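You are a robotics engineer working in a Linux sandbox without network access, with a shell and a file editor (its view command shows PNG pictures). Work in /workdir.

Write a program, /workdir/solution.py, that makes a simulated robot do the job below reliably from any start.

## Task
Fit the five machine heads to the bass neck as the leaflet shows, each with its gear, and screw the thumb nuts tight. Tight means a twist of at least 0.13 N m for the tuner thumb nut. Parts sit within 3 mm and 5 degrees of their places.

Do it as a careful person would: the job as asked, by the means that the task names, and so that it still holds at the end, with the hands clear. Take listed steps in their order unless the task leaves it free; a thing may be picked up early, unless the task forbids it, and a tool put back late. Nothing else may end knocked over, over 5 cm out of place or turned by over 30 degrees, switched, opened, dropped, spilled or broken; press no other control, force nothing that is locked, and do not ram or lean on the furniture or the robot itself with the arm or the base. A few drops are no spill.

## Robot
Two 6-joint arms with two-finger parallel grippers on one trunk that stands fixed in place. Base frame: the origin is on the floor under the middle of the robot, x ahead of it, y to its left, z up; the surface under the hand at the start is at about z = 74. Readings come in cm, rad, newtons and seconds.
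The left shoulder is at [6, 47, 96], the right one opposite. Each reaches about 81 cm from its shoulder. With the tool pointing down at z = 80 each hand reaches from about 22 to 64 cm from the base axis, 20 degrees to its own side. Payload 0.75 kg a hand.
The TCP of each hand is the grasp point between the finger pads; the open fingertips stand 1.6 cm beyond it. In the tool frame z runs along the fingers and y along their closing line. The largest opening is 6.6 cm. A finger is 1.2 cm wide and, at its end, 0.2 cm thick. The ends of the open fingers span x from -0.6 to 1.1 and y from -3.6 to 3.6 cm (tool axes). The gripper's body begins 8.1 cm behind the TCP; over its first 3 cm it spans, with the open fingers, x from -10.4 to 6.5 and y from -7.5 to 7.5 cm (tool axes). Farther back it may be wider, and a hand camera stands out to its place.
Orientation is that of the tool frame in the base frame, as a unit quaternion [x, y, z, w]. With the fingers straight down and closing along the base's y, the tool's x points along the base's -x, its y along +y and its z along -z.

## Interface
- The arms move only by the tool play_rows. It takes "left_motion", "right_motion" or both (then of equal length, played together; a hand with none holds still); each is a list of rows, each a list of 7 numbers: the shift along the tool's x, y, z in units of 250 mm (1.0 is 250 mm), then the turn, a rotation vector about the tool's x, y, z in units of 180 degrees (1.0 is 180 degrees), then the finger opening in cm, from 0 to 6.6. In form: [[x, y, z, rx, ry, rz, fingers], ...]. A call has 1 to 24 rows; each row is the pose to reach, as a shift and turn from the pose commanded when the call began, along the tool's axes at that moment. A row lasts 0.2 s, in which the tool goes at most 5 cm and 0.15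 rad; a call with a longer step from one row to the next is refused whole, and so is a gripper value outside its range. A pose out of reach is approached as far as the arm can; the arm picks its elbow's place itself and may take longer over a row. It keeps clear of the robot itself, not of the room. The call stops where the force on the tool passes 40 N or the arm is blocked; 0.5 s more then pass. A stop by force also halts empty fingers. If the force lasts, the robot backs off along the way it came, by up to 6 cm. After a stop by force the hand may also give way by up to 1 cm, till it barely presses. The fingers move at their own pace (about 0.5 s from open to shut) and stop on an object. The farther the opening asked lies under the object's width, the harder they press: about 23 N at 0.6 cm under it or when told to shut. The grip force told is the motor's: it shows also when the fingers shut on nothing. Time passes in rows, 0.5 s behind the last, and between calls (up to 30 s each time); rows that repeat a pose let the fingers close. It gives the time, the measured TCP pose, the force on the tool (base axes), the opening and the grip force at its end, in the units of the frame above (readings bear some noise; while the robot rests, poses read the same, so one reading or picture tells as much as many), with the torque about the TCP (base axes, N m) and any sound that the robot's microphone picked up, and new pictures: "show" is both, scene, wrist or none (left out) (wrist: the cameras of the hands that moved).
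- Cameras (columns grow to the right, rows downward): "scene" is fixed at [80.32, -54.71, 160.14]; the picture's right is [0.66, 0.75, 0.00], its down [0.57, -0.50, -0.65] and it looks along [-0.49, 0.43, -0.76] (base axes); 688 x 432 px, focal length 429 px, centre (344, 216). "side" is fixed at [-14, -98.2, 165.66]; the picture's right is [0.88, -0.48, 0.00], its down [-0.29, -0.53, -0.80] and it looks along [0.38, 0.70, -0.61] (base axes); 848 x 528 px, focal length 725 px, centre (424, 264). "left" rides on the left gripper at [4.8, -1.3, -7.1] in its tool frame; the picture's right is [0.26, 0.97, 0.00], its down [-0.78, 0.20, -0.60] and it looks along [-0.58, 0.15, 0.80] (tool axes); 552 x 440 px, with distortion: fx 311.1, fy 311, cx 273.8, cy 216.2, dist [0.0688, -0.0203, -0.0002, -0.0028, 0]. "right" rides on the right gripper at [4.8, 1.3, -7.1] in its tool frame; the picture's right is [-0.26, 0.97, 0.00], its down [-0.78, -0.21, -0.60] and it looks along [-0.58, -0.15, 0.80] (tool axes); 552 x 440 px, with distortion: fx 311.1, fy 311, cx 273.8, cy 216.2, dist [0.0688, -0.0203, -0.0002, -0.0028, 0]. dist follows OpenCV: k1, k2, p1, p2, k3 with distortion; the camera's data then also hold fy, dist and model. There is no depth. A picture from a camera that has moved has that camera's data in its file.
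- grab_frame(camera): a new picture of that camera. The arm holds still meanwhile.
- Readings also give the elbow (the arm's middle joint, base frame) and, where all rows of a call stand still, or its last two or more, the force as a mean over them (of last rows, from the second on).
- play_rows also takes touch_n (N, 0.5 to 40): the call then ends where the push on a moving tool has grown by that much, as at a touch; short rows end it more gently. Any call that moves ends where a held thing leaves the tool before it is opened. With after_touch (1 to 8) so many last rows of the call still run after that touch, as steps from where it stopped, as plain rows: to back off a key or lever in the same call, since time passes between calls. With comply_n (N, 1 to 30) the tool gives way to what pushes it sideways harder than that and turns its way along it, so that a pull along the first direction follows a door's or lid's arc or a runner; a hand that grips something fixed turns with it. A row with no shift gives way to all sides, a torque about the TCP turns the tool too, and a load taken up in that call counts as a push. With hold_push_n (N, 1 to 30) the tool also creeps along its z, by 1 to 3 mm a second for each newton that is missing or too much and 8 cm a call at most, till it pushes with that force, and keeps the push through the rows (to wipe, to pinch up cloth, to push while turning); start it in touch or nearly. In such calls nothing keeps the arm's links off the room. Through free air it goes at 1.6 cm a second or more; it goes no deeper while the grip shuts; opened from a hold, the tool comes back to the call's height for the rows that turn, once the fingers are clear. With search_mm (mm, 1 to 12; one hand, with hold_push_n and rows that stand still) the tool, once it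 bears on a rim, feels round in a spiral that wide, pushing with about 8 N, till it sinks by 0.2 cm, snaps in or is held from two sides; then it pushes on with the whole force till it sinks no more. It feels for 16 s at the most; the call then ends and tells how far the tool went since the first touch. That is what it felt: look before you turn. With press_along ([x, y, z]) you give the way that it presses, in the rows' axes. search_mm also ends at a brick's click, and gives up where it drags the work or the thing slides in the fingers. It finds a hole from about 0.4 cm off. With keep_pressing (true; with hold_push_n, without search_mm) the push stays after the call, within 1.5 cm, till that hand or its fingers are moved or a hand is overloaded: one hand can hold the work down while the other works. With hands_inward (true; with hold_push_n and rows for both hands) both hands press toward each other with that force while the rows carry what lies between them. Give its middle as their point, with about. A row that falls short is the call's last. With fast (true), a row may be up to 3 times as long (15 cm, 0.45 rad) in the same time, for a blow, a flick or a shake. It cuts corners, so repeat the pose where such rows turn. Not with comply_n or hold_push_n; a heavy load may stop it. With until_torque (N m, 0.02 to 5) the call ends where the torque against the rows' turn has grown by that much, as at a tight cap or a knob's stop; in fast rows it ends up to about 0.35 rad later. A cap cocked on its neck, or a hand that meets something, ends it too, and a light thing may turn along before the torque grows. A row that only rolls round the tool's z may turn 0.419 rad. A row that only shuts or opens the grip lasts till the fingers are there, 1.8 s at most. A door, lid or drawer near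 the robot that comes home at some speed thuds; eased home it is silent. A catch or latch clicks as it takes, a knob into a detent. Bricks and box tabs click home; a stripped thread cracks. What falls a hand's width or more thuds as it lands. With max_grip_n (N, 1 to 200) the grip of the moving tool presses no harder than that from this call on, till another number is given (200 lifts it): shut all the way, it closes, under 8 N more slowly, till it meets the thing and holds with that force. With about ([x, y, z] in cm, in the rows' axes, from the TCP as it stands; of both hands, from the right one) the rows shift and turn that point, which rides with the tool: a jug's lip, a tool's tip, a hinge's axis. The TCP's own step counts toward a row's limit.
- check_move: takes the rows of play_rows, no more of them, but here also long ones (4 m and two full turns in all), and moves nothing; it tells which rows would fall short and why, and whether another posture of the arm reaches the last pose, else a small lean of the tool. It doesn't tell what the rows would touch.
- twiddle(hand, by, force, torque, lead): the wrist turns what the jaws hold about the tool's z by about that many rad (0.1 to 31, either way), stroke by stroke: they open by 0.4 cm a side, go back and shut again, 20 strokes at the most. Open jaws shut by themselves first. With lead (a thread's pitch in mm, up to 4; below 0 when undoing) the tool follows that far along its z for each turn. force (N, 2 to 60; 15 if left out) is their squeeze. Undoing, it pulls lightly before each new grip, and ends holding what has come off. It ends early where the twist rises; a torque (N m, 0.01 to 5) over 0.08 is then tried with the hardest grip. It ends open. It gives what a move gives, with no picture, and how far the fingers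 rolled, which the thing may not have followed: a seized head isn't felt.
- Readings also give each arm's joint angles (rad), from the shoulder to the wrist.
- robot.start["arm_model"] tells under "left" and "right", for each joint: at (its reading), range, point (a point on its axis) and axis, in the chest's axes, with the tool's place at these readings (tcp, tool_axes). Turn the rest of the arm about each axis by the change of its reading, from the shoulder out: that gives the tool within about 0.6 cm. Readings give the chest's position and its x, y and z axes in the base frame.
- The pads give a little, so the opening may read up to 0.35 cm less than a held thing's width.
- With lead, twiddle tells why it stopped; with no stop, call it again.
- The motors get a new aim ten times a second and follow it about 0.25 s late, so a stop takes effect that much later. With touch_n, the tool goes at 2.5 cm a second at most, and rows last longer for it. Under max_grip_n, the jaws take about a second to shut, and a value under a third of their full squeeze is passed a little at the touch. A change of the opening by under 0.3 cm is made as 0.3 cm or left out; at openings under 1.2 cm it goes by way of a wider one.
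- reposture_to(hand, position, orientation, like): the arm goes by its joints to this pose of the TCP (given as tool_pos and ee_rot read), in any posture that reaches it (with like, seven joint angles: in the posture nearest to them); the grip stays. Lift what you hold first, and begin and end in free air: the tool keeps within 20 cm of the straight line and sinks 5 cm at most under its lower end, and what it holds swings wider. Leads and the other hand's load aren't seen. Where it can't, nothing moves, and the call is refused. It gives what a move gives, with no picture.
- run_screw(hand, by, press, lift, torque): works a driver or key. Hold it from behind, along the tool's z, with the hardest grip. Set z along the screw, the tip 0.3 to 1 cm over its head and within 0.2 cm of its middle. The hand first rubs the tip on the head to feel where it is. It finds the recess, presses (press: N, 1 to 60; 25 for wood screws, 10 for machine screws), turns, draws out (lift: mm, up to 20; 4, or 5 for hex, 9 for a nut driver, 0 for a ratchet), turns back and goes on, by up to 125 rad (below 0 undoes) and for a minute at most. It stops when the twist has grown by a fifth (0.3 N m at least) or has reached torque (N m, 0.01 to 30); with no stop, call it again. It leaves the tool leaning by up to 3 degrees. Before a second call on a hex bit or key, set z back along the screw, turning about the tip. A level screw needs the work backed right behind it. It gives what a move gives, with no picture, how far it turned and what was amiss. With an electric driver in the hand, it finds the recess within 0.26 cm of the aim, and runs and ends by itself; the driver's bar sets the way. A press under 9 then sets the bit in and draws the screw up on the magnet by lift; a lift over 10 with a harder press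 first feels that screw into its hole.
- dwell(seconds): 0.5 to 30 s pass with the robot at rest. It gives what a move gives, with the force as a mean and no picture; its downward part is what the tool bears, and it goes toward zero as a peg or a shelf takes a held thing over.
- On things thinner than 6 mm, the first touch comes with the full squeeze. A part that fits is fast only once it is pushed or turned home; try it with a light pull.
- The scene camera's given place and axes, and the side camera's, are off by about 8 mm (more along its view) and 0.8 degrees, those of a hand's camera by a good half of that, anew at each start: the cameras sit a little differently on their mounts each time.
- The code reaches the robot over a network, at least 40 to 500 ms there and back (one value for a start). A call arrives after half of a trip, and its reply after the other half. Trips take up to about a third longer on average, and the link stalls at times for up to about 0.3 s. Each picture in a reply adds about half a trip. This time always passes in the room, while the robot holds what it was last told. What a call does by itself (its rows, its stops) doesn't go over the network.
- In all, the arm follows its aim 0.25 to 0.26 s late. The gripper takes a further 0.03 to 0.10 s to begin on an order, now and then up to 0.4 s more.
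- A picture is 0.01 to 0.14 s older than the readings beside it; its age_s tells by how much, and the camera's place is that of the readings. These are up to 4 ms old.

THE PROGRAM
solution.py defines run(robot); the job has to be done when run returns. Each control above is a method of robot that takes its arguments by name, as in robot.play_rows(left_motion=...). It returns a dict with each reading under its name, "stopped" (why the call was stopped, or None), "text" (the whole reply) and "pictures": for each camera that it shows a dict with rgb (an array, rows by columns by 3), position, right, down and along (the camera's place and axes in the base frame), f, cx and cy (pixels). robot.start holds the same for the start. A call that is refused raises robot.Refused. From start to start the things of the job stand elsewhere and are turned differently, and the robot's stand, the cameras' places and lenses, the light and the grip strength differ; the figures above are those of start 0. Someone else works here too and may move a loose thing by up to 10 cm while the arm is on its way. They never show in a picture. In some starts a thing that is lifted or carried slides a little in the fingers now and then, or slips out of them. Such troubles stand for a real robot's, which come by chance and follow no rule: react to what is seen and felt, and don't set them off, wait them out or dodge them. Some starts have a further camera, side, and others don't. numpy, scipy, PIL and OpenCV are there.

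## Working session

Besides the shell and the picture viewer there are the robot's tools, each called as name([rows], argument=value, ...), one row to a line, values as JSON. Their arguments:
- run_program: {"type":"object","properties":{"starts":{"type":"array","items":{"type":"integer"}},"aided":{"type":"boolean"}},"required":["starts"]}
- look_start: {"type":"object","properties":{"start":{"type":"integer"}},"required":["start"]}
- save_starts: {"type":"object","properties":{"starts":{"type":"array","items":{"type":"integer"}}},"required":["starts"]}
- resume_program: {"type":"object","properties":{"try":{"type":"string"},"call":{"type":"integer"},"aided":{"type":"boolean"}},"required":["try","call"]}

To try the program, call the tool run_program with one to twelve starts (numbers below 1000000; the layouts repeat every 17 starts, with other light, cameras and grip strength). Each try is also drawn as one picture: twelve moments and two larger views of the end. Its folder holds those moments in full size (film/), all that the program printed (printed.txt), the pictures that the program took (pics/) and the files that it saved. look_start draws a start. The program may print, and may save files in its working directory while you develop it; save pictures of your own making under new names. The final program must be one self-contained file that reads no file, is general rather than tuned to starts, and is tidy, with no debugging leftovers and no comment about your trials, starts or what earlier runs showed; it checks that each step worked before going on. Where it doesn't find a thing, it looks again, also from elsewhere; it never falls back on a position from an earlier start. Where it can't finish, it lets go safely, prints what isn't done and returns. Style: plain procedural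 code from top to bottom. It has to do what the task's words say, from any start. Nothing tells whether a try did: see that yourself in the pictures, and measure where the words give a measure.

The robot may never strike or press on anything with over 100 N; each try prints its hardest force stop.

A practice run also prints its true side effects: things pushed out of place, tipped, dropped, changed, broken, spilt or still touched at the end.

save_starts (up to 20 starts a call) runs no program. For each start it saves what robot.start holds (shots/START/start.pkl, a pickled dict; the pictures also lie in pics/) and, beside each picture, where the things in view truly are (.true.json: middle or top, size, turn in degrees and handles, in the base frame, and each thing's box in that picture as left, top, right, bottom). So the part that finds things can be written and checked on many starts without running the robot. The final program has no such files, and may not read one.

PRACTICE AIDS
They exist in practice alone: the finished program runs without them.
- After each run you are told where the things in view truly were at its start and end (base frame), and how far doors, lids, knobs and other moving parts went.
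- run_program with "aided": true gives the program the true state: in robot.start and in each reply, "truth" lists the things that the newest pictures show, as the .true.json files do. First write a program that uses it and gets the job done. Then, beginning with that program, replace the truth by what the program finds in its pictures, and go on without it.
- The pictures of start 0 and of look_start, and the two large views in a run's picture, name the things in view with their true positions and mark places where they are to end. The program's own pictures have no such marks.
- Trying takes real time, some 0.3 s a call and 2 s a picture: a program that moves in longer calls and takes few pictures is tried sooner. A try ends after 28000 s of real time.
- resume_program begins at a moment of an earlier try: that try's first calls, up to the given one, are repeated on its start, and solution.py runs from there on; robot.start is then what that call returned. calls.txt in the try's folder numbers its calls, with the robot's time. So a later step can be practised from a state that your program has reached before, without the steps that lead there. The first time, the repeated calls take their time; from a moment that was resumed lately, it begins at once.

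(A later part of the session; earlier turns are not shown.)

```bash
cd /workdir && cat src/40_holes.py src/45_survey.py src/50_shapes.py
```

```text
# ---------------------------------------------------------------- the board and the calibration

PIN = np.array([0.0, 1.9, 0.0])
# Seats of a machine head, its paddle along the seat's x: the far side of the headstock comes first.
SEATS = [pose(rot_z(a), [x, y, NECK_TOP]) for x, y, a in
         [(6.1, 17.4, 0), (6.1, 11.6, 0), (1.9, 9.6, np.pi), (1.9, 15.4, np.pi), (1.9, 21.2, np.pi)]]
RACK_SEATS = [pose(rot_z(np.pi), [x, y, RACK_TOP]) for x, y in
              [(-4.0, 41.8), (-4.0, 49.0), (12.0, 34.6), (12.0, 41.8), (12.0, 49.0)]]
HOLES = np.array([apply(T, p) for T in SEATS + RACK_SEATS for p in (np.zeros(3), PIN)])
HOLE_RADII = np.array([0.747, 0.252] * 5 + [0.782, 0.317] * 5)
HEADSTOCK = HOLES[:10].mean(0)
# Expected size of: the joints' offsets, the camera's shift and turn on its mount, the board's place,
# and the shift of the racks against the neck.
CALIBRATION_SPREAD = np.array([0.1, 0.02, 0.02, 0.06, 0.06, 0.04, 0.6, 0.6, 0.6, 0.009, 0.009, 0.009, 300, 300, 1, 0.15, 0.15, 0.05])


def dark_spots(view):
    """Pixel place and radius of each round dark spot on a bright ground."""
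    green = cv2.GaussianBlur(view.rgb[..., 1].astype(np.float32), (0, 0), 0.6)
    ground = cv2.morphologyEx(green, cv2.MORPH_CLOSE, np.ones((51, 51), np.uint8))
    spots = []
    for share in (0.72, 0.55):
        dark = ((green < share * ground) & (ground > 100)).astype(np.uint8)
        for contour in cv2.findContours(dark, cv2.RETR_LIST, cv2.CHAIN_APPROX_NONE)[0]:
            if len(contour) < 7:
                continue
            middle, (short, long), _ = cv2.fitEllipse(contour)
            if 0.35 * long < short and long < 60 and abs(cv2.contourArea(contour) / (np.pi * short * long / 4) - 1) < 0.1:
                if all(norm(np.subtract(middle, s[:2])) > 3 for s in spots):
                    spots.append((*middle, long / 2 + 0.5))
    return np.array(spots).reshape(-1, 3)


def hole_middle(view, C, k, near):
    """The pixel of hole k's middle, from its rim about the pixel near; None if the rim isn't whole."""
    local = apply(inv(C), HOLES[k] + np.vstack([circle(HOLE_RADII[k], 32), np.zeros(3)]))
    pixels = project(view, local)
    rim, middle = pixels[:-1], pixels[-1]
    along = np.roll(rim, 1, 0) - np.roll(rim, -1, 0)
    out = unit(np.stack([along[:, 1], -along[:, 0]], 1))
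    out *= np.sign(((rim - middle) * out).sum(1))[:, None]
    bright = view.maps.setdefault("bright", view.rgb[..., :2].mean(2, dtype=np.float32))
    shift, steps = near - rim.mean(0), np.arange(-3.5, 3.6, 0.25)
    for _ in range(2):
        line = sample(bright, (rim + shift)[:, None] + steps[:, None] * out[:, None])
        rise, at = line[:, 8:] - line[:, :-8], steps[4:-4]
        top = rise.max(1)
        w = np.maximum(rise - top[:, None] / 2, 0) * (abs(at - at[rise.argmax(1)][:, None]) < 1.6) + 1e-9
        offset, A = (w * at).sum(1) / w.sum(1), np.c_[out, np.ones(32)]
        good = (top > 10) & in_frame(view, rim + shift)
        if good.sum() < 28:
            return None
        fit = np.linalg.lstsq(A[good], offset[good], rcond=None)[0]
        shift += fit[:2]
    return middle + shift if (A @ fit - offset)[good].std() < 0.4 and abs(fit[2]) < 1.3 else None


def match_holes(view, reach, enough):
    """Tell which dark spots are which holes, if the board lies within reach of where it is thought."""
    C, spots = camera(view), dark_spots(view)
    if len(spots) < enough:
        return None
    places = on_level(view, C, spots[:, :2], NECK_TOP - 0.2)
    radii = spots[:, 2] * apply(inv(C), places)[:, 2] / view.K[0, 0]
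    alike = abs(np.log(np.maximum(radii, 0.01)[:, None] / HOLE_RADII)) < 0.45
    tries = []
    for i, k in zip(*np.nonzero(alike & (HOLE_RADII > 0.5))):
        shift = (places[i] - HOLES[k]) * [1, 1, 0]
        for angle in (0, -0.06, 0.06) if reach > 1 else (0,):
            if norm(shift) < reach:
                moved = apply(turned(pose(p=-shift), [0, 0, angle], HOLES[k]), places)
                miss = norm(moved[:, None, :2] - HOLES[:, :2], axis=2) + 9 * ~alike
                tries.append((np.maximum(1 - (miss.min(0) / 0.8) ** 2, 0).sum(), shift, miss))
    if not tries:
        return None
    score, shift, miss = max(tries, key=lambda t: t[0])
    rival = max([t[0] for t in tries if norm(t[1] - shift) > 1.5], default=0)
    if score < 0.75 * enough or score < rival + 1:
        return None
    middles = {k: hole_middle(view, shifted(C, -shift), k, spots[miss[:, k].argmin(), :2])
               for k in np.nonzero(miss.min(0) < 0.8)[0]}
    view.holes = {k: p for k, p in middles.items() if p is not None}
    return shift if len(view.holes) >= enough - 1 else None


def hole_misses(view, calibration):
    k = np.array(list(view.holes))
    seen = project(view, apply(inv(camera(view, calibration)), HOLES[k] + (k >= 10)[:, None] * calibration[15:18]))
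    return (seen - np.array(list(view.holes.values()))).ravel()


def calibrate(hand, view):
    """Use the holes in this picture, if there are any, to improve the arm's calibration."""
    arm = job.arm[hand]
    n = len(arm.views)
    shift = match_holes(view, 40 if n == 0 else 3.5 if n < 5 else 1.0, 7 if n == 0 else 5 if n < 5 else 3)
    if shift is None:
        return False
    start = arm.calibration.copy()
    if n == 0:
        start[12:15] += shift
    views = arm.views + [view]

    def misses(c):
        return np.concatenate([hole_misses(v, c) for v in views])

    rough = solve(misses, start, CALIBRATION_SPREAD, 10.0, 4)[0] if n < 6 else start
    calibration, information = solve(misses, rough, CALIBRATION_SPREAD, 0.4, 3)
    if np.median(abs(hole_misses(view, calibration))) > 1.5:
        return False
    arm.views, arm.calibration, arm.information = views, calibration, information
    return True


def axes_for(lean, toward, roll):
    """Axes whose z points down, leaning toward a bearing, and whose x points away from the bearing roll."""
    return turn(lean * np.array([np.sin(toward), -np.cos(toward), 0])) @ rot_z(roll) @ DOWN


BEARINGS = np.arange(-180, 180, 20) * np.pi / 180
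CAMERA_AXES = np.array([axes_for(lean, toward, roll) for lean in (0.15, 0.4, 0.65, 0.85)
                        for toward in BEARINGS[::1 if lean > 0.5 else 2] for roll in BEARINGS])


def viewpoints(hand, target, distance_, steepest=0.9):
    """Tool poses from which the hand's camera has a free view of the target."""
    arm = job.arm[hand]
    R = CAMERA_AXES[-CAMERA_AXES[:, 2, 2] > np.cos(steepest)]
    C = np.tile(np.eye(4), (len(R), 1, 1))
    C[:, :3, :3], C[:, :3, 3] = R, target - R @ (distance_ * unit([0, -0.33 if arm.part else -0.12, 1]))
    T = C @ inv(mount(hand))
    good = slack(joints_for(hand, T)) > 0.1
    C, T = C[good], T[good]
    if len(T):
        sight = target + unit(C[:, None, :3, 3] - target) * np.arange(1.5, 9)[:, None]
        T = T[(distance(FURNITURE, sight).min(1) > 0.6) & (room(T, hand_points(hand, arm.width)[::2], obstacles()) > 1.8)]
    return T


def look(hand, target, distance_, count=1, steepest=0.9):
    """Pictures of the target from well different directions."""
    if not job.arm[OTHER[hand]].part:
        park(OTHER[hand])
    arm = job.arm[hand]
    for farther in (1, 1.2, 1.5, 1.9):
        choices = viewpoints(hand, target, distance_ * farther, steepest)
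        if len(choices) > 15:
            break
    if not len(choices):
        raise Trouble("the %s hand's camera can't get a view" % hand)
    joints, directions = joints_for(hand, choices), unit((choices @ mount(hand))[:, :3, 3] - target)
    views, apart = [], np.full(len(choices), 1.0)
    for _ in range(count):
        k = np.argmax(apart - 0.1 * abs(joints - arm.q).max(1) + 0.3 * np.minimum(slack(joints), 0.4))
        travel(hand, choices[k])
        views.append(snap(hand))
        apart = np.minimum(apart, norm(directions - directions[k], axis=1))
    return views


def find_board(hand):
    """Look about until the holes of the headstock are found."""
    s = SIDE[hand]
    for x, y in [(51, 3), (51, 3 + 10 * s), (51, 3 - 10 * s), (60, 0), (42, 0), (55, -20), (55, 25)]:
        for roll, distance_ in ((0.5 * s, 30), (1.0 * s, 25)):
            R = axes_for(0.05, roll, roll)
            q = inverse(hand, pose(R, [x, y, NECK_TOP] - R @ apply(MOUNT[hand], [0, 0, distance_])))
            if slack(q) > -0.1:
                follow(hand, thinned(hand, joint_way(job.arm[hand].q, q)))
                if calibrate(hand, snap(hand)):
                    return
    raise Trouble("the %s hand's camera doesn't find the headstock" % hand)


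def calibrate_arm(hand, count=10):
    """Take the pictures of the holes that teach the most about the arm."""
    arm = job.arm[hand]
    random, choices, lessons = np.random.default_rng(0), [], []
    targets = [(HEADSTOCK, d) for d in (15, 17, 19, 22, 26)] + [(HOLES[10:14].mean(0), 20), (HOLES[14:].mean(0), 22)]
    for target, distance_ in targets[:7 if hand == "left" else 5]:
        poses = viewpoints(hand, target, distance_, 0.7)
        poses = poses[room(poses, gripper_points(WIDE)[::3], [CLUTTER]) > 2.5] if len(poses) else poses
        choices += list(random.permutation(poses)[:18])
    for T in choices:
        view = SimpleNamespace(**{**vars(arm.views[0]), "q": joints_for(hand, T), "maps": {}})
        pixels = project(view, apply(inv(camera(view)), HOLES))
        free = (pixels[:, 1] < 140) | (abs(pixels[:, 0] - view.K[0, 2]) < 0.45 * pixels[:, 1])
        view.holes = {k: pixels[k] for k in np.nonzero(in_frame(view, pixels, 15) & free)[0]}
        J = np.stack([hole_misses(view, arm.calibration + 1e-5 * e) / 1e-5 for e in np.eye(18)], 1) \
            if len(view.holes) > 5 else np.zeros((1, 18))
        lessons.append(J.T @ J / 0.5 ** 2)
    for _ in range(min(3 * count, len(choices))):
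        if len(arm.views) >= count:
            return
        ways = abs(joints_for(hand, np.array(choices)) - arm.q).max(1)
        gains = np.linalg.slogdet(arm.information + np.array(lessons))[1] - np.linalg.slogdet(arm.information)[1]
        k = np.argmax(gains / (1 + ways * (3 if len(arm.views) < 3 else 0.5)))
        lessons.pop(k)
        try:
            travel(hand, choices.pop(k))
        except Trouble:
            continue
        calibrate(hand, snap(hand))
    raise Trouble("the %s arm can't be calibrated" % hand)


# ---------------------------------------------------------------- the parts and their outlines in a picture

def drum(radius, low, high, at=(0, 0), n=24):
    return np.vstack([circle(radius, n, low), circle(radius, n, high)]) + [*at, 0]


def head_pieces():
    """A machine head as convex pieces: z along its stud, x toward its paddle, the origin under its plate."""
    ring = drum(0.42, 0, 0.17, n=12)
    plate = np.vstack([ring + [x, y, 0] for x in (-1.12, 1.12) for y in (-1.03, 2.11)])
    paddle = np.vstack([drum(0.94, -0.18, 0.18, n=32), drum(1, -0.09, 0.09, n=32)])
    a = np.arctan2(paddle[:, 1], paddle[:, 0])
    paddle[:, :2] *= (1 - 0.035 * np.cos(3 * a) - 0.013 * np.cos(5 * a))[:, None] * [1.527, 1.675]
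    return [plate, np.vstack([drum(0.69, -3.01, 0), circle(0.62, 24, -3.08)]), drum(0.33, 0.17, 0.82), drum(0.21, 0.82, 1.5),
            drum(0.17, -0.54, 0, PIN[:2]), paddle + [5.35, 1.94, 0.69],
            drum(0.39, -1.23, 1.23, (1.94, 0.69))[:, [2, 0, 1]], drum(0.27, 1.47, 4.0, (1.94, 0.69))[:, [2, 0, 1]],
            corners((1.23, 1.47), (1.53, 2.35), (0.17, 1.16)), corners((-1.47, -1.23), (1.53, 2.35), (0.17, 1.16))]


HEAD = SimpleNamespace(
    name="machine head", look="metal", size=7.0, faint=0.38, clear=0.48, middle=np.array([1.5, 1.0, 0.0]), pieces=head_pieces(),
    solids=[box([-1.54, -1.45, 0], [1.54, 2.53, 0.18]), rod([0, 0, -3.15], [0, 0, 0], 0.7), rod([0, 0, 0], [0, 0, 1.6], 0.34),
            rod([-1.25, 1.94, 0.69], [1.25, 1.94, 0.69], 0.42), rod([1.4, 1.94, 0.7], [4, 1.94, 0.7], 0.27),
            box([-1.48, 1.53, 0], [-1.22, 2.35, 1.17]), box([1.22, 1.53, 0], [1.48, 2.35, 1.17]),
            rod([5.3, 1.94, 0.5], [5.3, 1.94, 0.9], 1.68), rod([0, 1.9, -0.55], [0, 1.9, 0], 0.2)],
    core=np.vstack([corners((-1.1, 0, 1.1), (-1, 0.5, 2), [0.1]), corners((-0.3, 0.3), [0], (-1, -1.8, -2.7)), [[0, 0, 1.1]],
                    corners((-1, 0, 1, 2.2, 3.2), [1.94], [0.7]), circle(1.15, 8) + [5.35, 1.94, 0.69], [[5.35, 1.94, 0.69]]]),
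    usual=RACK_SEATS, turns=Rotation.random(4000, random_state=0).as_matrix(), doubt=[1, 1, 1, 0.3, 0.3, 0.3])
AXIS_TURNS = np.array([np.eye(3)] + [rot_z(a) @ rot_y(tilt) for tilt in (0.5, 1.0, np.pi / 2) for a in np.arange(12) * np.pi / 6])
GEAR = SimpleNamespace(
    name="gear", look="brass", size=2.7, faint=0.5, clear=0.5, middle=np.array([0, 0, 0.35]), pieces=[drum(1.31, 0, 0.7, n=40)],
    solids=[rod([0, 0, 0], [0, 0, 0.7], 1.36)], core=drum(1.1, 0.1, 0.6, n=8),
    usual=[pose(p=peg) for peg in PEGS], turns=AXIS_TURNS, doubt=[1, 1, 1, 0.2, 0.2, 1e-3])
NUT = SimpleNamespace(
    name="thumb nut", look="black", size=2.0, faint=0.55, clear=0.55, middle=np.array([0, 0, 0.55]),
    pieces=[np.vstack([drum(0.885, 0, 0.95, n=32), circle(0.78, 32, 1.1)])],
    solids=[rod([0, 0, 0], [0, 0, 1.1], 0.9)], core=drum(0.75, 0.12, 0.95, n=8),
    usual=[], turns=AXIS_TURNS, doubt=[1, 1, 1, 0.2, 0.2, 1e-3])
# Colour differences count in full at an edge; brightness, which highlights spoil, counts a little.
EDGE_COLOURS = {"metal": np.float32([[1, -0.5, 0.08], [-1, -0.5, 0.08], [0, 0.95, 0.05]]),
                "brass": np.float32([[0.3, -0.5, 0.1], [-0.3, -0.5, 0.1], [0, 1.0, 0.05]]),
                "black": np.float32([[0.6, 0, 0], [0, 0.6, 0], [0, 0, 0.4]])}


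def hull_mask(view, hulls):
    mask = np.zeros(view.rgb.shape[:2], np.uint8)
    for hull in hulls:
        cv2.fillConvexPoly(mask, np.round(np.clip(hull, -3000, 3000) * 16).astype(np.int32), 1, shift=4)
    return mask


def hidden(view):
    """The pixels that the fingers of either hand cover."""
    if "hidden" not in view.maps:
        levels, hulls = np.r_[1.62, np.arange(1, -6.1, -0.5)], []
        other = inv(camera(view)) @ true_pose(OTHER[view.hand], view.other[0])
        for M, width in [(inv(mount(view.hand)), view.width)] + [(other, view.other[1])] * int(other[2, 3] > 5):
            for side in (-1, 1):
                pixels = project(view, apply(M, finger(side, width, levels)))
                pixels = pixels.reshape(len(levels), -1, 2).astype(np.float32)
                hulls += [cv2.convexHull(np.vstack(pixels[k:k + 2]))[:, 0] for k in range(len(levels) - 1)]
        view.maps["hidden"] = cv2.dilate(hull_mask(view, hulls), np.ones((7, 7), np.uint8))
    return view.maps["hidden"]


def likeness(view, look):
    """For each pixel, 0 to 1: how much it looks like bright metal, brass or black plastic."""
    if look not in view.maps:
        rgb = cv2.GaussianBlur(view.rgb * view.gains, (0, 0), 0.7)
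        red, blue = tints(rgb)
        green = rgb[..., 1]
        if look == "metal":
            like = np.exp(-0.5 * (np.where(red > 0, red / 0.25, red / 0.1) ** 2 + (np.minimum(blue - 0.03, 0) / 0.1) ** 2))
        elif look == "brass":
            like = np.maximum(np.clip((-blue - 0.25) / 0.25, 0, 1), np.clip((green - 225) / 20, 0, 1))
        else:
            grey = np.clip((0.5 - red) / 0.25, 0, 1) * np.clip((red + 0.14) / 0.08, 0, 1) * np.clip((blue + 0.25) / 0.1, 0, 1)
            shade = rgb.max(2) / np.percentile(rgb.max(2)[::8, ::8], 65)
            like = np.maximum(grey * np.clip((180 - green) / 30, 0, 1), np.clip((0.44 - shade) / 0.16, 0, 1))
        view.maps[look] = like.astype(np.float32)
    return view.maps[look]


def outline(view, M, shape, spacing=2.5):
    """The visible outline of a part at M in the camera's frame: its points, their pixels and normals."""
    hulls, rows = [], []
    for piece in shape.pieces:
        pixels = project(view, apply(M, piece))
        order = cv2.convexHull(pixels.astype(np.float32), returnPoints=False)[:, 0]
        loop = np.r_[order, order[0]]
        sides = np.diff(pixels[loop], axis=0) + 1e-9
        length = np.r_[0, np.cumsum(norm(sides, axis=1))]
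        at = np.arange(spacing / 2, min(length[-1], 2000), spacing)
        k = np.searchsorted(length, at) - 1
        share = ((at - length[k]) / (length[k + 1] - length[k]))[:, None]
        rows.append(np.c_[piece[loop[k]] * (1 - share) + piece[loop[k + 1]] * share, unit(sides[k][:, ::-1] * [1, -1])])
        hulls.append(pixels[order])
    rows = np.vstack(rows)
    pixels = project(view, apply(M, rows[:, :3]))
    beside = pixels + 2.2 * rows[:, 3:]
    seen = in_frame(view, beside)
    x, y = np.round(beside[seen]).astype(int).T
    seen[seen] = (hull_mask(view, hulls) | hidden(view))[y, x] == 0
    C, local = camera(view), apply(M, rows[:, :3])
    seen &= distance(WOOD, apply(C, local - unit(local) * np.array([0.3, 1.2, 2.5])[:, None, None]), 0.1).min(0) > -0.15
    return rows[seen, :3], pixels[seen], rows[seen, 3:]


def edges(view, look, pixels, normals, reach):
    """How far along each normal the part's edge lies, and how clear it is."""
    if "edge " + look not in view.maps:
        view.maps["edge " + look] = (view.rgb * view.gains) @ EDGE_COLOURS[look]
    steps = np.arange(-reach - 2, reach + 2.1, 0.5)
    lines = pixels[:, None] + steps[:, None] * normals[:, None]
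    colour, like, at = sample(view.maps["edge " + look], lines), sample(likeness(view, look), lines), steps[4:-4]
    change = norm(colour[:, 5:-3] - colour[:, 3:-5], axis=2)
    merit = np.sqrt(change) * np.maximum(like[:, :-8] - like[:, 8:] + 0.15, 0.02) * np.exp(-0.5 * (at / reach) ** 2)
    change *= abs(at - at[merit.argmax(1)][:, None]) < 1.3
    w = np.maximum(change - change.max(1, keepdims=True) / 2, 0) + 1e-9
    return (w * at).sum(1) / w.sum(1), np.clip(merit.max(1) / 2, 0, 1)


def fit(shape, sights, T, spread, reaches, frame=None):
    """Fit a part's pose to sights, each a view with the pose of T's frame in its camera.

    The spread holds for shifts and turns in the given frame, or else in the part's own. The last unknown is by how
    many pixels the picture widens the part. Gives the pose and the share of the outline that lies on an edge.
    """
    frame = T if frame is None else frame
    x, share, inner = np.zeros(7), 0.0, inv(frame) @ T
    for reach in reaches:
        found = []
        for view, M in sights:
            points, pixels, normals = outline(view, M @ nudged(frame, x) @ inner, shape, max(2.0, reach / 2))
            if len(points):
                offset, weight = edges(view, shape.look, pixels, normals, reach)
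                found.append((view, M, points, pixels + offset[:, None] * normals, normals, weight))
        if not found:
            return T, 0.0

        def misses(y):
            P = nudged(frame, y) @ inner
            return np.concatenate([(((project(view, apply(M @ P, points)) - goal) * normals).sum(1) + y[6]) * weight
                                   for view, M, points, goal, normals, weight in found])

        x = solve(misses, x, [*spread, 0.3], max(reach / 5, 0.5), 2)[0]
        weight = np.concatenate([f[5] for f in found])
        share = np.mean(weight * (abs(misses(x)) < 1.2 * weight))
    return nudged(frame, x) @ inner, float(share)


def silhouette(view, M, shape):
    """The pixels that a part at M in the camera's frame covers."""
    return hull_mask(view, [cv2.convexHull(project(view, apply(M, piece)).astype(np.float32))[:, 0] for piece in shape.pieces])


def on_board(views):
    return [(view, inv(camera(view))) for view in views]


def in_hand(views):
    return [(view, inv(mount(view.hand))) for view in views]
```

```bash
cd /workdir && cat src/55_find.py src/60_grasps.py src/65_handle.py
```

```text
# ---------------------------------------------------------------- finding the parts

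def evidence(views, look, points, blur):
    """How much the pictures agree that each point has this look."""
    flat = points.reshape(len(points), -1, 3)
    total, count = np.zeros(flat.shape[:2], np.float32), np.zeros(flat.shape[:2], np.float32)
    for view in views:
        local = apply(inv(camera(view)), flat)
        pixels = project(view, local)
        seen = (in_frame(view, pixels) & (local[..., 2] > 4)) * (1 - sample(hidden(view).astype(np.float32), pixels))
        like = cv2.GaussianBlur(likeness(view, look), (0, 0), blur * view.K[0, 0] / max(np.median(local[..., 2]), 10))
        total += seen * np.log(sample(like, pixels) + 0.08)
        count += seen
    return (np.exp(total / np.maximum(count, 0.01)) - 0.08).reshape(points.shape[:-1]) * (count > 0.5).reshape(points.shape[:-1])


def candidates(views, shape, low, high):
    """Places in a stretch of the bench where such a part may lie, the likeliest first."""
    cell = 0.3
    xs, ys, zs = np.arange(low[0], high[0], cell), np.arange(low[1], high[1], cell), np.arange(74.5, 80.6, 0.7)
    points = np.stack(np.meshgrid(xs, ys, zs, indexing="ij"), -1)
    height = distance(FURNITURE, points)
    field = evidence(views, shape.look, points, 0.15) * (height > 0.25) * (height < shape.size / 2)
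    field *= (distance(part_solids(), points, 1.0) > 0.6).all(2, keepdims=True)
    top = ndimage.gaussian_filter(field.max(2), shape.size / 4 / cell) - ndimage.gaussian_filter(field.max(2), shape.size * 0.7 / cell)
    peaks = np.argwhere((top == ndimage.maximum_filter(top, int(0.7 * shape.size / cell))) & (top > 0.06))
    levels = ndimage.gaussian_filter(field, [shape.size / 4 / cell] * 2 + [0.5]).argmax(2)
    return [points[i, j, levels[i, j]] for i, j in sorted(peaks, key=lambda p: -top[tuple(p)])]


def cover(views, shape, T):
    """How much of the part's silhouette has its look, and by how many square cm that outweighs the rest."""
    sums = np.zeros(3)
    for view, M in views:
        like = likeness(view, shape.look)[silhouette(view, M @ T, shape) > hidden(view)]
        sums += like.sum(), len(like), (2 * like - 1).sum() * (apply(M @ T, shape.middle)[2] / view.K[0, 0]) ** 2
    return sums[0] / max(sums[1], 1), sums[2] / len(views)


def guesses(views, shape, near, count):
    """Rough poses that put the part's core where the pictures show its look."""
    cell, half = 0.25, 32
    steps = np.arange(-half, half + 1) * cell
    field = evidence(views, shape.look, near + np.stack(np.meshgrid(steps, steps, steps, indexing="ij"), -1), 0.2).ravel()
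    strides = np.array([len(steps) ** 2, len(steps), 1])
    reach = np.arange(-4, 5) * (2 if shape is HEAD else 1)
    shifts = corners(reach, reach, reach[1:-1] * 1.5).astype(int)
    cores = np.round((shape.core - shape.middle) @ np.swapaxes(shape.turns, 1, 2) / cell).astype(int)
    starts, moves = ((cores + half) @ strides).astype(np.int32), (shifts @ strides).astype(np.int32)
    lows = (shape.turns[:, 2] @ (np.vstack(shape.pieces)[::3] - shape.middle).T).min(1)
    scores = np.stack([field[starts + m].mean(1) for m in moves], 1)
    scores[near[2] + shifts[:, 2] * cell + lows[:, None] < TABLE_TOP - 0.5] = 0
    found = []
    for k in np.argsort(-scores.max(1))[:count]:
        R = shape.turns[k]
        found.append(pose(R, near + shifts[scores[k].argmax()] * cell - R @ shape.middle))
    return found


def locate(views, shape, near, likely=()):
    """The pose of the part that lies near a place, and how well it fits (0 to 1)."""
    views = [v for v in views if in_frame(v, project(v, apply(inv(camera(v)), near)), 20)]
    sights, tried, best = on_board(views), [], (None, 0.0, -np.inf)
    if not views:
        return best[:2]
    rough = sorted(guesses(views, shape, near, 120), key=lambda T: -cover(sights, shape, T)[1])
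    for T in [T for T in [*likely, *shape.usual] if norm(apply(T, shape.middle) - near) < shape.size] + rough:
        if len(tried) < 8 and all(gap(T, other)[1] > 0.5 for other in tried):
            tried.append(T)
            T, share = fit(shape, sights, T, shape.doubt, [10, 8, 6, 4, 3, 2])
            like, area = cover(sights, shape, T)
            if area * (0.5 + share) > best[2]:
                best = T, min(share, like), area * (0.5 + share)
    return best[:2]


def ground(place):
    return MAT_TOP if distance(BENCH[1:], place * [1, 1, 0] + 70 * UP) < 0.01 else TABLE_TOP


def shows_hole(views, T, z):
    """Above zero if the pictures show a hole in the nut's end at z, below zero if they show none."""
    vote = 0.0
    for view, M in on_board(views):
        facing = -unit(apply(M @ T, [0, 0, z])) @ (M @ T)[:3, 2] * np.sign(z - NUT.middle[2])
        bright = view.rgb.mean(2, dtype=np.float32) + 3
        inner, outer = (np.median(sample(bright, project(view, apply(M @ T, circle(r, 16, z)))[None])) for r in (0.12, 0.52))
        vote += max(facing - 0.2, 0) * (0.82 - inner / outer)
    return vote


def settled(views, shape, T):
    """A gear or nut stands level if it nearly does, and the right way up or not as its hole shows."""
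    if shape is HEAD:
        return T
    over = turned(np.eye(4), [np.pi, 0, 0], shape.middle)
    T = T @ over if T[2, 2] < 0 else T
    if T[2, 2] > (0.9 if shape is NUT else 0.98):
        level = pose(p=apply(T, shape.middle) - shape.middle)
        T = fit(shape, on_board(views), level, [1, 1, 1, 1e-3, 1e-3, 1e-3], [4, 3, 2])[0]
        for z in (ground(T[:3, 3]), PEGS[0][2]):
            if abs(T[2, 3] - z) < 0.25:
                T[2, 3] = z
                T = fit(shape, on_board(views), T, [1, 1, 1e-3, 1e-3, 1e-3, 1e-3], [2])[0]
    return T @ over if shape is NUT and shows_hole(views, T, 1.1) > shows_hole(views, T, 0) else T


def middle_of(part):
    return apply(part.T, part.shape.middle)


def nearer_hand(place):
    return min(SIDE, key=lambda hand: norm((shoulder(hand) - job.arm[hand].calibration[12:15] - place)[:2]))


def overlaps(shape, T, parts):
    solids = [s for p in parts for s in placed(p.T, p.shape.solids)]
    return bool(solids) and np.mean(distance(solids, apply(T, shape.core)) < 0.35) > 0.15


def loose(shape):
    return [part for part in job.parts if part.shape is shape and part.seat is None]


def forget(parts):
    job.parts = [part for part in job.parts if all(part is not gone for gone in parts)]


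def list_parts(views, shape, low, high, least):
    """Add the parts of this shape that the pictures show in a stretch of the bench and that aren't listed yet."""
    tried = []
    for _ in range(2):
        places = [p for p in candidates(views, shape, low, high) if all(norm(p - old) > 0.5 for old in tried)][:12]
        tried += places
        for T, quality in sorted([locate(views, shape, p) for p in places], key=lambda found: -found[1]):
            if quality > least and not overlaps(shape, T, job.parts):
                job.parts.append(SimpleNamespace(shape=shape, T=T, quality=quality, seat=None, tries=0))


def survey(shapes):
    """Look over the whole bench, each time from other places, and list the loose parts of these shapes anew."""
    views, again = [], job.surveys > 0
    job.surveys += 1
    for x, y in [(-10, 4), (-10, -12), (-10, -28), (10, -28), (10, -12), (10, 4),
                 (10, 21), (-10, 20), (-10, 37), (-10, 54), (8, 56), (9, 39)]:
        target = np.array([x, y, MAT_TOP + 1]) + again * job.random.uniform(-4, 4, 3) * [1, 1, 0]
        try:
            views += look(nearer_hand(target), target, 30, 1, 0.7 if again else 0.45)
        except Trouble as trouble:
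            print("Skipped a view:", trouble)
    for shape in shapes:
        forget(loose(shape))
        list_parts(views, shape, (-23, -48), (20, 72), shape.faint)


def inspect(part):
    """Take a close look at a loose part and at the heads around it. If it isn't there, it is struck off the list."""
    shape, near = part.shape, middle_of(part)
    views = look(nearer_hand(near), near, 19 if shape is HEAD else 14, 3)
    T, part.quality = locate(views, shape, near, [part.T])
    if part.quality < shape.clear or overlaps(shape, T, [other for other in job.parts if other.seat is not None]):
        forget([part])
        raise Trouble("no %s lies where one was seen" % shape.name)
    part.T = settled(views, shape, T)
    forget([other for other in job.parts if other is not part and other.seat is None and overlaps(other.shape, other.T, [part])])
    if shape is HEAD:
        list_parts(views, HEAD, near[:2] - 9, near[:2] + 9, HEAD.faint)


def past_others(view, part):
    """The view with those parts blanked out that may stand in front of this one."""
    mask, M = hidden(view), inv(camera(view))
    for other in job.parts:
        if other is not part and middle_of(other)[2] > middle_of(part)[2] - 0.2 and norm(middle_of(other) - middle_of(part)) < 12:
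            mask = mask | cv2.dilate(silhouette(view, M @ other.T, other.shape), np.ones((9, 9), np.uint8))
    return SimpleNamespace(**{**vars(view), "maps": {**view.maps, "hidden": mask}})


def refit(part, views, spread, reaches=(6, 4, 3, 2)):
    """The part's pose as these pictures have it, and whether they show it at all. The spread is in the board's axes."""
    sights = on_board([past_others(view, part) for view in views])
    T, share = fit(part.shape, sights, part.T, spread, reaches, pose(p=middle_of(part)))
    return T, min(share, cover(sights, part.shape, T)[0])


# ---------------------------------------------------------------- grasps, and the way from one to the next

TIP = np.array([0.39, 0.0, 1.62])   # the middle of the fingertips' edge
LEANS = np.radians([-62, -58, -54, -50, -46, -41, -35, -28, -20, -10, 0, 10, 20, 28, 35, 41, 46, 50, 54, 58, 62])


def pinches(name, frame, depth, bearings, leans, width, play_, cost):
    """Grasps about the frame's z: the fingers close across it and their lowest corner lies depth below its origin."""
    grasps = []
    for bearing in np.radians(bearings):
        for lean in leans:
            R, edge = DOWN @ rot_y(lean), 0.51 * np.sign(lean)
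            corner = np.array([edge * np.cos(2 * lean), 0, -depth])
            T = frame @ pose(rot_z(bearing)) @ pose(R, corner - R @ (TIP - [edge, 0, 0]))
            grasps.append(SimpleNamespace(name=name, T=T, width=width, opening=width + 2 * play_, cost=cost + 0.3 * lean ** 2))
    return grasps


def fits_round(shape, grasp):
    """Whether the fingers pass the rest of the part as they close."""
    dense = np.linspace(1.62, -6, 40)
    fingers = np.vstack([finger(side, opening, dense) for side in (-1, 1)
                         for opening in np.linspace(grasp.width + 0.3, grasp.opening + 0.2, 3)])
    fingers = np.vstack([fingers, (fingers[:-2] + fingers[2:]) / 2])
    return distance(shape.solids, apply(grasp.T, fingers)).min() > 0.11


def head_grasps():
    round_ = np.arange(0, 360, 7.5)
    grasps = pinches("stud and worm", pose(p=[0, 1.0, 0.7]), 0.38, (0, 180), LEANS, 2.69, 0.55, 0.0)
    grasps += pinches("stud", pose(p=[0, 0, 0.7]), 0.38, round_, LEANS, 0.68, 0.6, 0.3)
    grasps += pinches("plate", pose(p=[0, 0, 0.09]), 0.4, (90, 270), LEANS, 3.08, 0.55, 0.2)
    grasps += pinches("paddle", pose(p=[5.35, 1.94, 0.69]), 0.5, range(0, 360, 30), LEANS[4:-4:2], 3.3, 0.55, 0.8)
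    for a in np.radians(range(0, 360, 30)):
        grasps += pinches("post", pose(rot_z(a) @ rot_y(np.pi / 2), [0, 0, -1.9]), 0.5, (0, 180), LEANS[4:-4:2], 1.38, 0.6, 0.1)
    return [grasp for grasp in grasps if fits_round(HEAD, grasp)]


SPINS = np.array([pose(rot_z(a)) for a in np.radians(range(0, 360, 10))])
HEAD.grasps, HEAD.spins = head_grasps(), SPINS[:1]
GEAR.grasps, GEAR.spins = pinches("rim", pose(p=[0, 0, 0.35]), 0.25, [0], LEANS, 2.65, 0.5, 0.0), SPINS
NUT.grasps, NUT.spins = pinches("rim", pose(p=[0, 0, 0.55]), 0.35, [0], LEANS, 1.8, 0.55, 0.0), SPINS
LYING = Rotation.align_vectors([UP], [[0.1, -0.844, 0.527]])[0].as_matrix()
HEAD.rests = [rot_z(a) @ LYING for a in np.radians(range(0, 360, 20))]
GEAR.rests = [np.eye(3)]
NUT.rests = [np.eye(3)] * 3 + [rot_z(a) @ rot_y(np.pi / 2) for a in np.radians(range(0, 360, 45))]
HEAD.rise, GEAR.rise, NUT.rise = 4.0, 1.8, 1.6
HEAD.probe, GEAR.probe, NUT.probe = 0.3, 0.4, 0.5
HEAD.attempts, GEAR.attempts, NUT.attempts = 8, 14, 20
# How far a part may be from where it was seen (board's axes), and how far it may slide in the fingers (tool's axes).
HEAD.shift, HEAD.slide = [0.3, 0.3, 0.05, 0.02, 0.02, 0.03], [0.2, 0.06, 0.2, 0.15, 0.15, 0.15]
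GEAR.shift = NUT.shift = [0.3, 0.3, 0.01, 0.002, 0.002, 0.002]
GEAR.slide = NUT.slide = [0.1, 0.02, 0.1, 0.005, 0.05, 0.005]


def backed(T, by):
    """Tool poses drawn back along the fingers."""
    return T @ pose(p=[0, 0, -by])


def grasp_costs(hand, grasps, places, solids, rise):
    """How awkward each grasp is on a part at each of these places, with room to rise; infinite if it can't be done."""
    T = places[:, None] @ np.array([grasp.T for grasp in grasps])
    reach = np.min([slack(joints_for(hand, P.reshape(-1, 4, 4))) for P in (T, backed(T, 3), shifted(T, rise * UP))], 0)
    reach, costs = reach.reshape(T.shape[:2]), np.full(T.shape[:2], np.inf)
    openings = np.array([grasp.opening for grasp in grasps])
    for opening in np.unique(openings):
        chosen = (reach > 0.01) & (openings == opening) & (T[..., 2, 2] < -0.4)
        if chosen.any():
            P, points = T[chosen], gripper_points(opening)
            beside = np.minimum(room(shifted(P, 0.4 * UP), points, solids), room(backed(P, 3), points, solids))
            tight = 2.5 * np.maximum(0.45 - beside, 0) + 8 * np.maximum(0.3 - reach[chosen], 0) ** 2 + 0.4 * (1 + P[:, 2, 2])
            costs[chosen] = np.where(np.minimum(room(P, points, solids), beside) > 0.05, tight, np.inf)
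    return costs + [grasp.cost for grasp in grasps]


def resting_places(part):
    """Poses in which the part can lie free on the mat between the two arms."""
    shape, solids, places = part.shape, obstacles(part)[len(BENCH):], []
    for x, y, _ in corners((-12, -9), (4, 10, 16, 22, 28), [0]):
        for R in shape.rests:
            low = (np.vstack(shape.pieces) @ R[2]).min()
            places.append(pose(R, ([x, y, 0] - R @ shape.middle) * [1, 1, 0] + (MAT_TOP - low) * UP))
    places = np.array(places)
    points = skin(shape.solids, 1.0) @ np.swapaxes(places[:, :3, :3], 1, 2) + places[:, None, :3, 3]
    places = places[(distance(solids, points).min(1) > 1.2) & (points[..., 0].min(1) > -16.5)]
    return job.random.permutation(places)[:60 if shape is HEAD else 16]


def plan(part, goal):
    """The next move of a part toward its goal: straight there, or to a place on the mat that serves better.

    Gives the hand, the grasp, the part's pose before and after as the grasp has them, and whether that is the goal.
    """
    shape, solids = part.shape, obstacles(part)
    choices = [(hand, grasp) for hand in SIDE for grasp in shape.grasps]

    def costs(places, chosen, rise):
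        variants = (places[:, None] @ shape.spins).reshape(-1, 4, 4)
        groups = [(hand, [choices[k][1] for k in chosen if choices[k][0] == hand]) for hand in SIDE]
        table = np.hstack([grasp_costs(hand, grasps, variants, solids, rise) for hand, grasps in groups if grasps])
        table = table.reshape(len(places), len(shape.spins), -1)
        return table.min(1), table.argmin(1)

    def doubts(chosen):
        return np.array([sum(0.7 * (hand == choices[k][0]) * (gap(T, part.T @ shape.spins[spins[0, k]] @ choices[k][1].T) < np.array([2, 0.35])).all()
                             for hand, T in job.failed) for k in chosen])

    places, chosen = np.array([part.T, goal]), np.arange(len(choices))
    table, spins = costs(places, chosen, shape.rise)
    table[0] += doubts(chosen)
    if table.sum(0).min() > 1.6 and np.isfinite(table[0]).any():
        usable = [job.random.permutation(np.nonzero(np.isfinite(row))[0])[:110] for row in table]
        chosen = np.unique(np.concatenate([*usable, [table.sum(0).argmin()]]))
        rests = resting_places(part)
        more = costs(shifted(rests, 0.1 * UP), chosen, 3) if len(rests) else (np.zeros((0, len(chosen))), np.zeros((0, len(chosen)), int))
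        places, table, spins = np.vstack([places, rests]), np.vstack([table[:, chosen], more[0]]), np.vstack([spins[:, chosen], more[1]])
    to_go = np.r_[np.inf, 0, np.full(len(places) - 2, 30.0)]
    for _ in range(3):
        onward = (table + to_go[:, None]).min(0)
        to_go[2:] = np.minimum(to_go[2:], 0.6 + (table[2:] + onward).min(1))
    total = table[0] + table + to_go[:, None]
    place, k = np.unravel_index(total.argmin(), total.shape)
    if not np.isfinite(total[place, k]):
        raise Trouble("no hand can get hold of the %s" % shape.name)
    hand, grasp = choices[chosen[k]]
    return SimpleNamespace(hand=hand, grasp=grasp, start=part.T @ shape.spins[spins[0, k]], cost=total[place, k],
                           end=places[place] @ shape.spins[spins[place, k]], last=place == 1)


# ---------------------------------------------------------------- picking up and putting down

def held_pose(hand):
    return tool(hand) @ job.arm[hand].hold


def check_hold(hand):
    """Look at the part in the fingers and note how it sits there. Gives the picture."""
    arm, view = job.arm[hand], snap(hand)
    shape, sights = arm.part.shape, in_hand([view])
    hold, share = fit(shape, sights, arm.hold, shape.slide, (4, 3, 2), pose(p=TIP - 0.4 * UP))
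    n = len(outline(view, sights[0][1] @ hold, shape)[0])
    if n > 100 and share > 0.45:
        arm.hold = hold
    arm.part.T, like = held_pose(hand), cover(sights, shape, arm.hold)[0]
    keep(view, 'hold', held=arm.hold, shape=shape.look, first=arm.first); print('   hold n %d share %.2f like %.2f w %.2f' % (n, share, like, arm.width), (inv(arm.first) @ hold)[:3, 3].round(2), np.degrees(turn_of(inv(arm.first) @ hold)).round(1))  # DEV
    if arm.width < arm.grasp.width - 0.55:
        raise Trouble("the %s has slipped in the fingers" % shape.name)
    return view


def pick(part, step):
    """Close in on the part, with a last look on the way, take it and lift it."""
    hand, grasp, shape, arm = step.hand, step.grasp, part.shape, job.arm[step.hand]
    part.T = step.start
    park(OTHER[hand])
    travel(hand, backed(part.T @ grasp.T, 3), grasp.opening)
    for back in (2.0, 1.2):
        view = snap(hand)
        T, quality = refit(part, [view], shape.shift)
        keep(view, 'last', H=T, shape=shape.look); print('   last look q %.2f' % quality, (T - part.T)[:3, 3].round(2), np.degrees(gap(T, part.T)[1]).round(1))  # DEV
        if quality < 0.4 or gap(T, part.T)[0] > 0.7:
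            raise Trouble("the %s no longer lies where it was seen" % shape.name)
        part.T = T
        move(hand, backed(part.T @ grasp.T, back), 0.5)
    job.failed.append((hand, part.T @ grasp.T))
    for back in (0.5, 0.0):
        move(hand, backed(part.T @ grasp.T, back), 0.3)
    tell(hand, 'at part', part.T @ grasp.T)  # DEV
    hold, meant = inv(tool(hand)) @ part.T, inv(grasp.T)
    width = set_fingers(hand, 0, max_grip_n=200)
    tell(hand, 'shut', part.T @ grasp.T)  # DEV
    if not -0.5 < width - grasp.width < 0.15:
        raise Trouble("the fingers missed the %s" % shape.name)
    arm.part, arm.grasp, arm.hold = part, grasp, shifted(meant, (hold - meant)[:3, 3] * [1, 0, 1])
    arm.first = arm.hold  # DEV
    arm.origin = part.T
    move(hand, shifted(tool(hand), shape.rise * UP), 0.5)
    check_hold(hand)
    job.failed.pop()


def let_go(hand):
    """Open the fingers and draw them back."""
    arm = job.arm[hand]
    arm.part.T, arm.part = held_pose(hand), None
    set_fingers(hand, arm.grasp.opening)
    move(hand, backed(tool(hand), 3), 0.6)


def lower(hand, place, height, learn=0.6, step=0.3):
    """Bring the held part to a height over a place. Gives the height that it got to."""
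    move(hand, shifted(place, height * UP) @ inv(job.arm[hand].hold), step, learn=learn)
    tell(hand, 'lower %.2f got %s' % (height, (held_pose(hand) - place)[:3, 3].round(2)))  # DEV
    return held_pose(hand)[2, 3] - place[2, 3]


def hover(hand, place, height):
    """Bring the held part well over a place and ease it down to the height."""
    for above in (0.2, 0.1, 0.0):
        lower(hand, place, height + above)
        if norm((held_pose(hand) - place)[:3, 3] - (height + above) * UP) < 0.1:
            break


def put_down(hand, place):
    """Lay the held part on the mat."""
    arm = job.arm[hand]
    travel(hand, shifted(place, 3 * UP) @ inv(arm.hold))
    check_hold(hand)
    lower(hand, place, 0.8, step=0.6)
    lower(hand, place, 0.0, 0)
    let_go(hand)


def hole_shift(hand, view):
    """How far the holes near a seat lie from where they are thought, in a picture past the held head."""
    C, shifts = camera(view), []
    covered = cv2.dilate(silhouette(view, inv(mount(hand)) @ job.arm[hand].hold, HEAD) | hidden(view), np.ones((9, 9), np.uint8))
    for part in job.parts:
        if part.seat is not None:
            covered |= silhouette(view, inv(C) @ part.T, part.shape)
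    for k, hole in enumerate(HOLES[:10]):
        pixel = project(view, apply(inv(C), hole))
        if in_frame(view, pixel, 10) and not covered[int(pixel[1]), int(pixel[0])]:
            for _ in range(2):
                pixel = None if pixel is None else hole_middle(view, C, k, pixel)
            if pixel is not None:
                shifts.append(on_level(view, C, pixel, NECK_TOP)[0] - hole)
    print('   holes', np.round(shifts, 2).tolist())  # DEV
    return np.median(shifts, 0) if shifts else np.zeros(3)


SPOTS = corners(np.arange(-15, 16) * 0.03, np.arange(-15, 16) * 0.03, [0])


def touch_down(hand, place, rim):
    """Lower the held part by short steps until it is well past the rim or stands on something. Gives its height."""
    step = job.arm[hand].part.shape.probe
    hover(hand, place, rim + 0.2)
    height = lower(hand, place, rim + 0.1 - step, 0)
    for _ in range(5):
        if height < rim - 0.33:
            break
        before, height = height, lower(hand, place, max(height - step, rim - 0.25 - step), 0)
        if before - height < 0.04:
            break
    return height


def feel_in(hand, place, rim, depth):
    """Try the held part wherever its hole or stud is likeliest to be, until it sinks this deep below the rim."""
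    shape, chance = job.arm[hand].part.shape, np.exp(-0.5 * (norm(SPOTS, axis=1) / 0.13) ** 2)
    for attempt in range(shape.attempts):
        there = shifted(place, SPOTS[ndimage.gaussian_filter(chance.reshape(31, 31), 3).argmax()])
        if attempt and shape is HEAD:
            check_hold(hand)
        if touch_down(hand, there, rim) < rim - depth:
            return there
        missed = (held_pose(hand) - place)[:3, 3] * [1, 1, 0]
        chance *= 1 - 0.9 * np.exp(-0.5 * (norm(SPOTS - missed, axis=1) / 0.08) ** 2)
        lower(hand, shifted(place, missed), rim + 0.6, 0)
    raise Trouble("the %s doesn't go in" % shape.name)


def insert_head(hand, place, seat):
    """Put the post through its hole and the pin into the small one."""
    travel(hand, shifted(place, HEAD.rise * UP) @ inv(job.arm[hand].hold))
    check_hold(hand)
    lower(hand, place, 3.8)
    place = shifted(place, hole_shift(hand, check_hold(hand)))
    feel_in(hand, place, 3.1, 0.33)
    for height in (1.7, 0.8):
        lower(hand, place, height, 0.3)
    for yaw in (0, 0.05, -0.05, 0.1, -0.1):
        if lower(hand, place @ pose(rot_z(yaw)), -0.2 - 3 * abs(yaw), 0, 0.15) < 0.22:
            break
    let_go(hand)


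def over_stud(hand, place, seat):
    """Bring the held gear or nut over a stud. Gives its place by where the picture shows that machine head."""
    arm, head = job.arm[hand], fitted(HEAD, seat)
    travel(hand, shifted(place, arm.part.shape.rise * UP) @ inv(arm.hold))
    lower(hand, place, arm.part.shape.rise - 0.2)
    view = check_hold(hand)
    T, quality = refit(head, [view], [0.08, 0.08, 0.04, 0.002, 0.002, 0.02], (4, 3, 2))
    keep(view, 'stud', H=T); print('   stud q %.2f' % quality, (T - head.T)[:3, 3].round(2))  # DEV
    return shifted(place, (T - head.T)[:3, 3]) if quality > 0.5 else place


def insert_gear(hand, place, seat):
    """Thread the gear onto the stud and let it slide down."""
    place = over_stud(hand, place, seat)
    feel_in(hand, place, 0.5, 0.28)
    let_go(hand)
```

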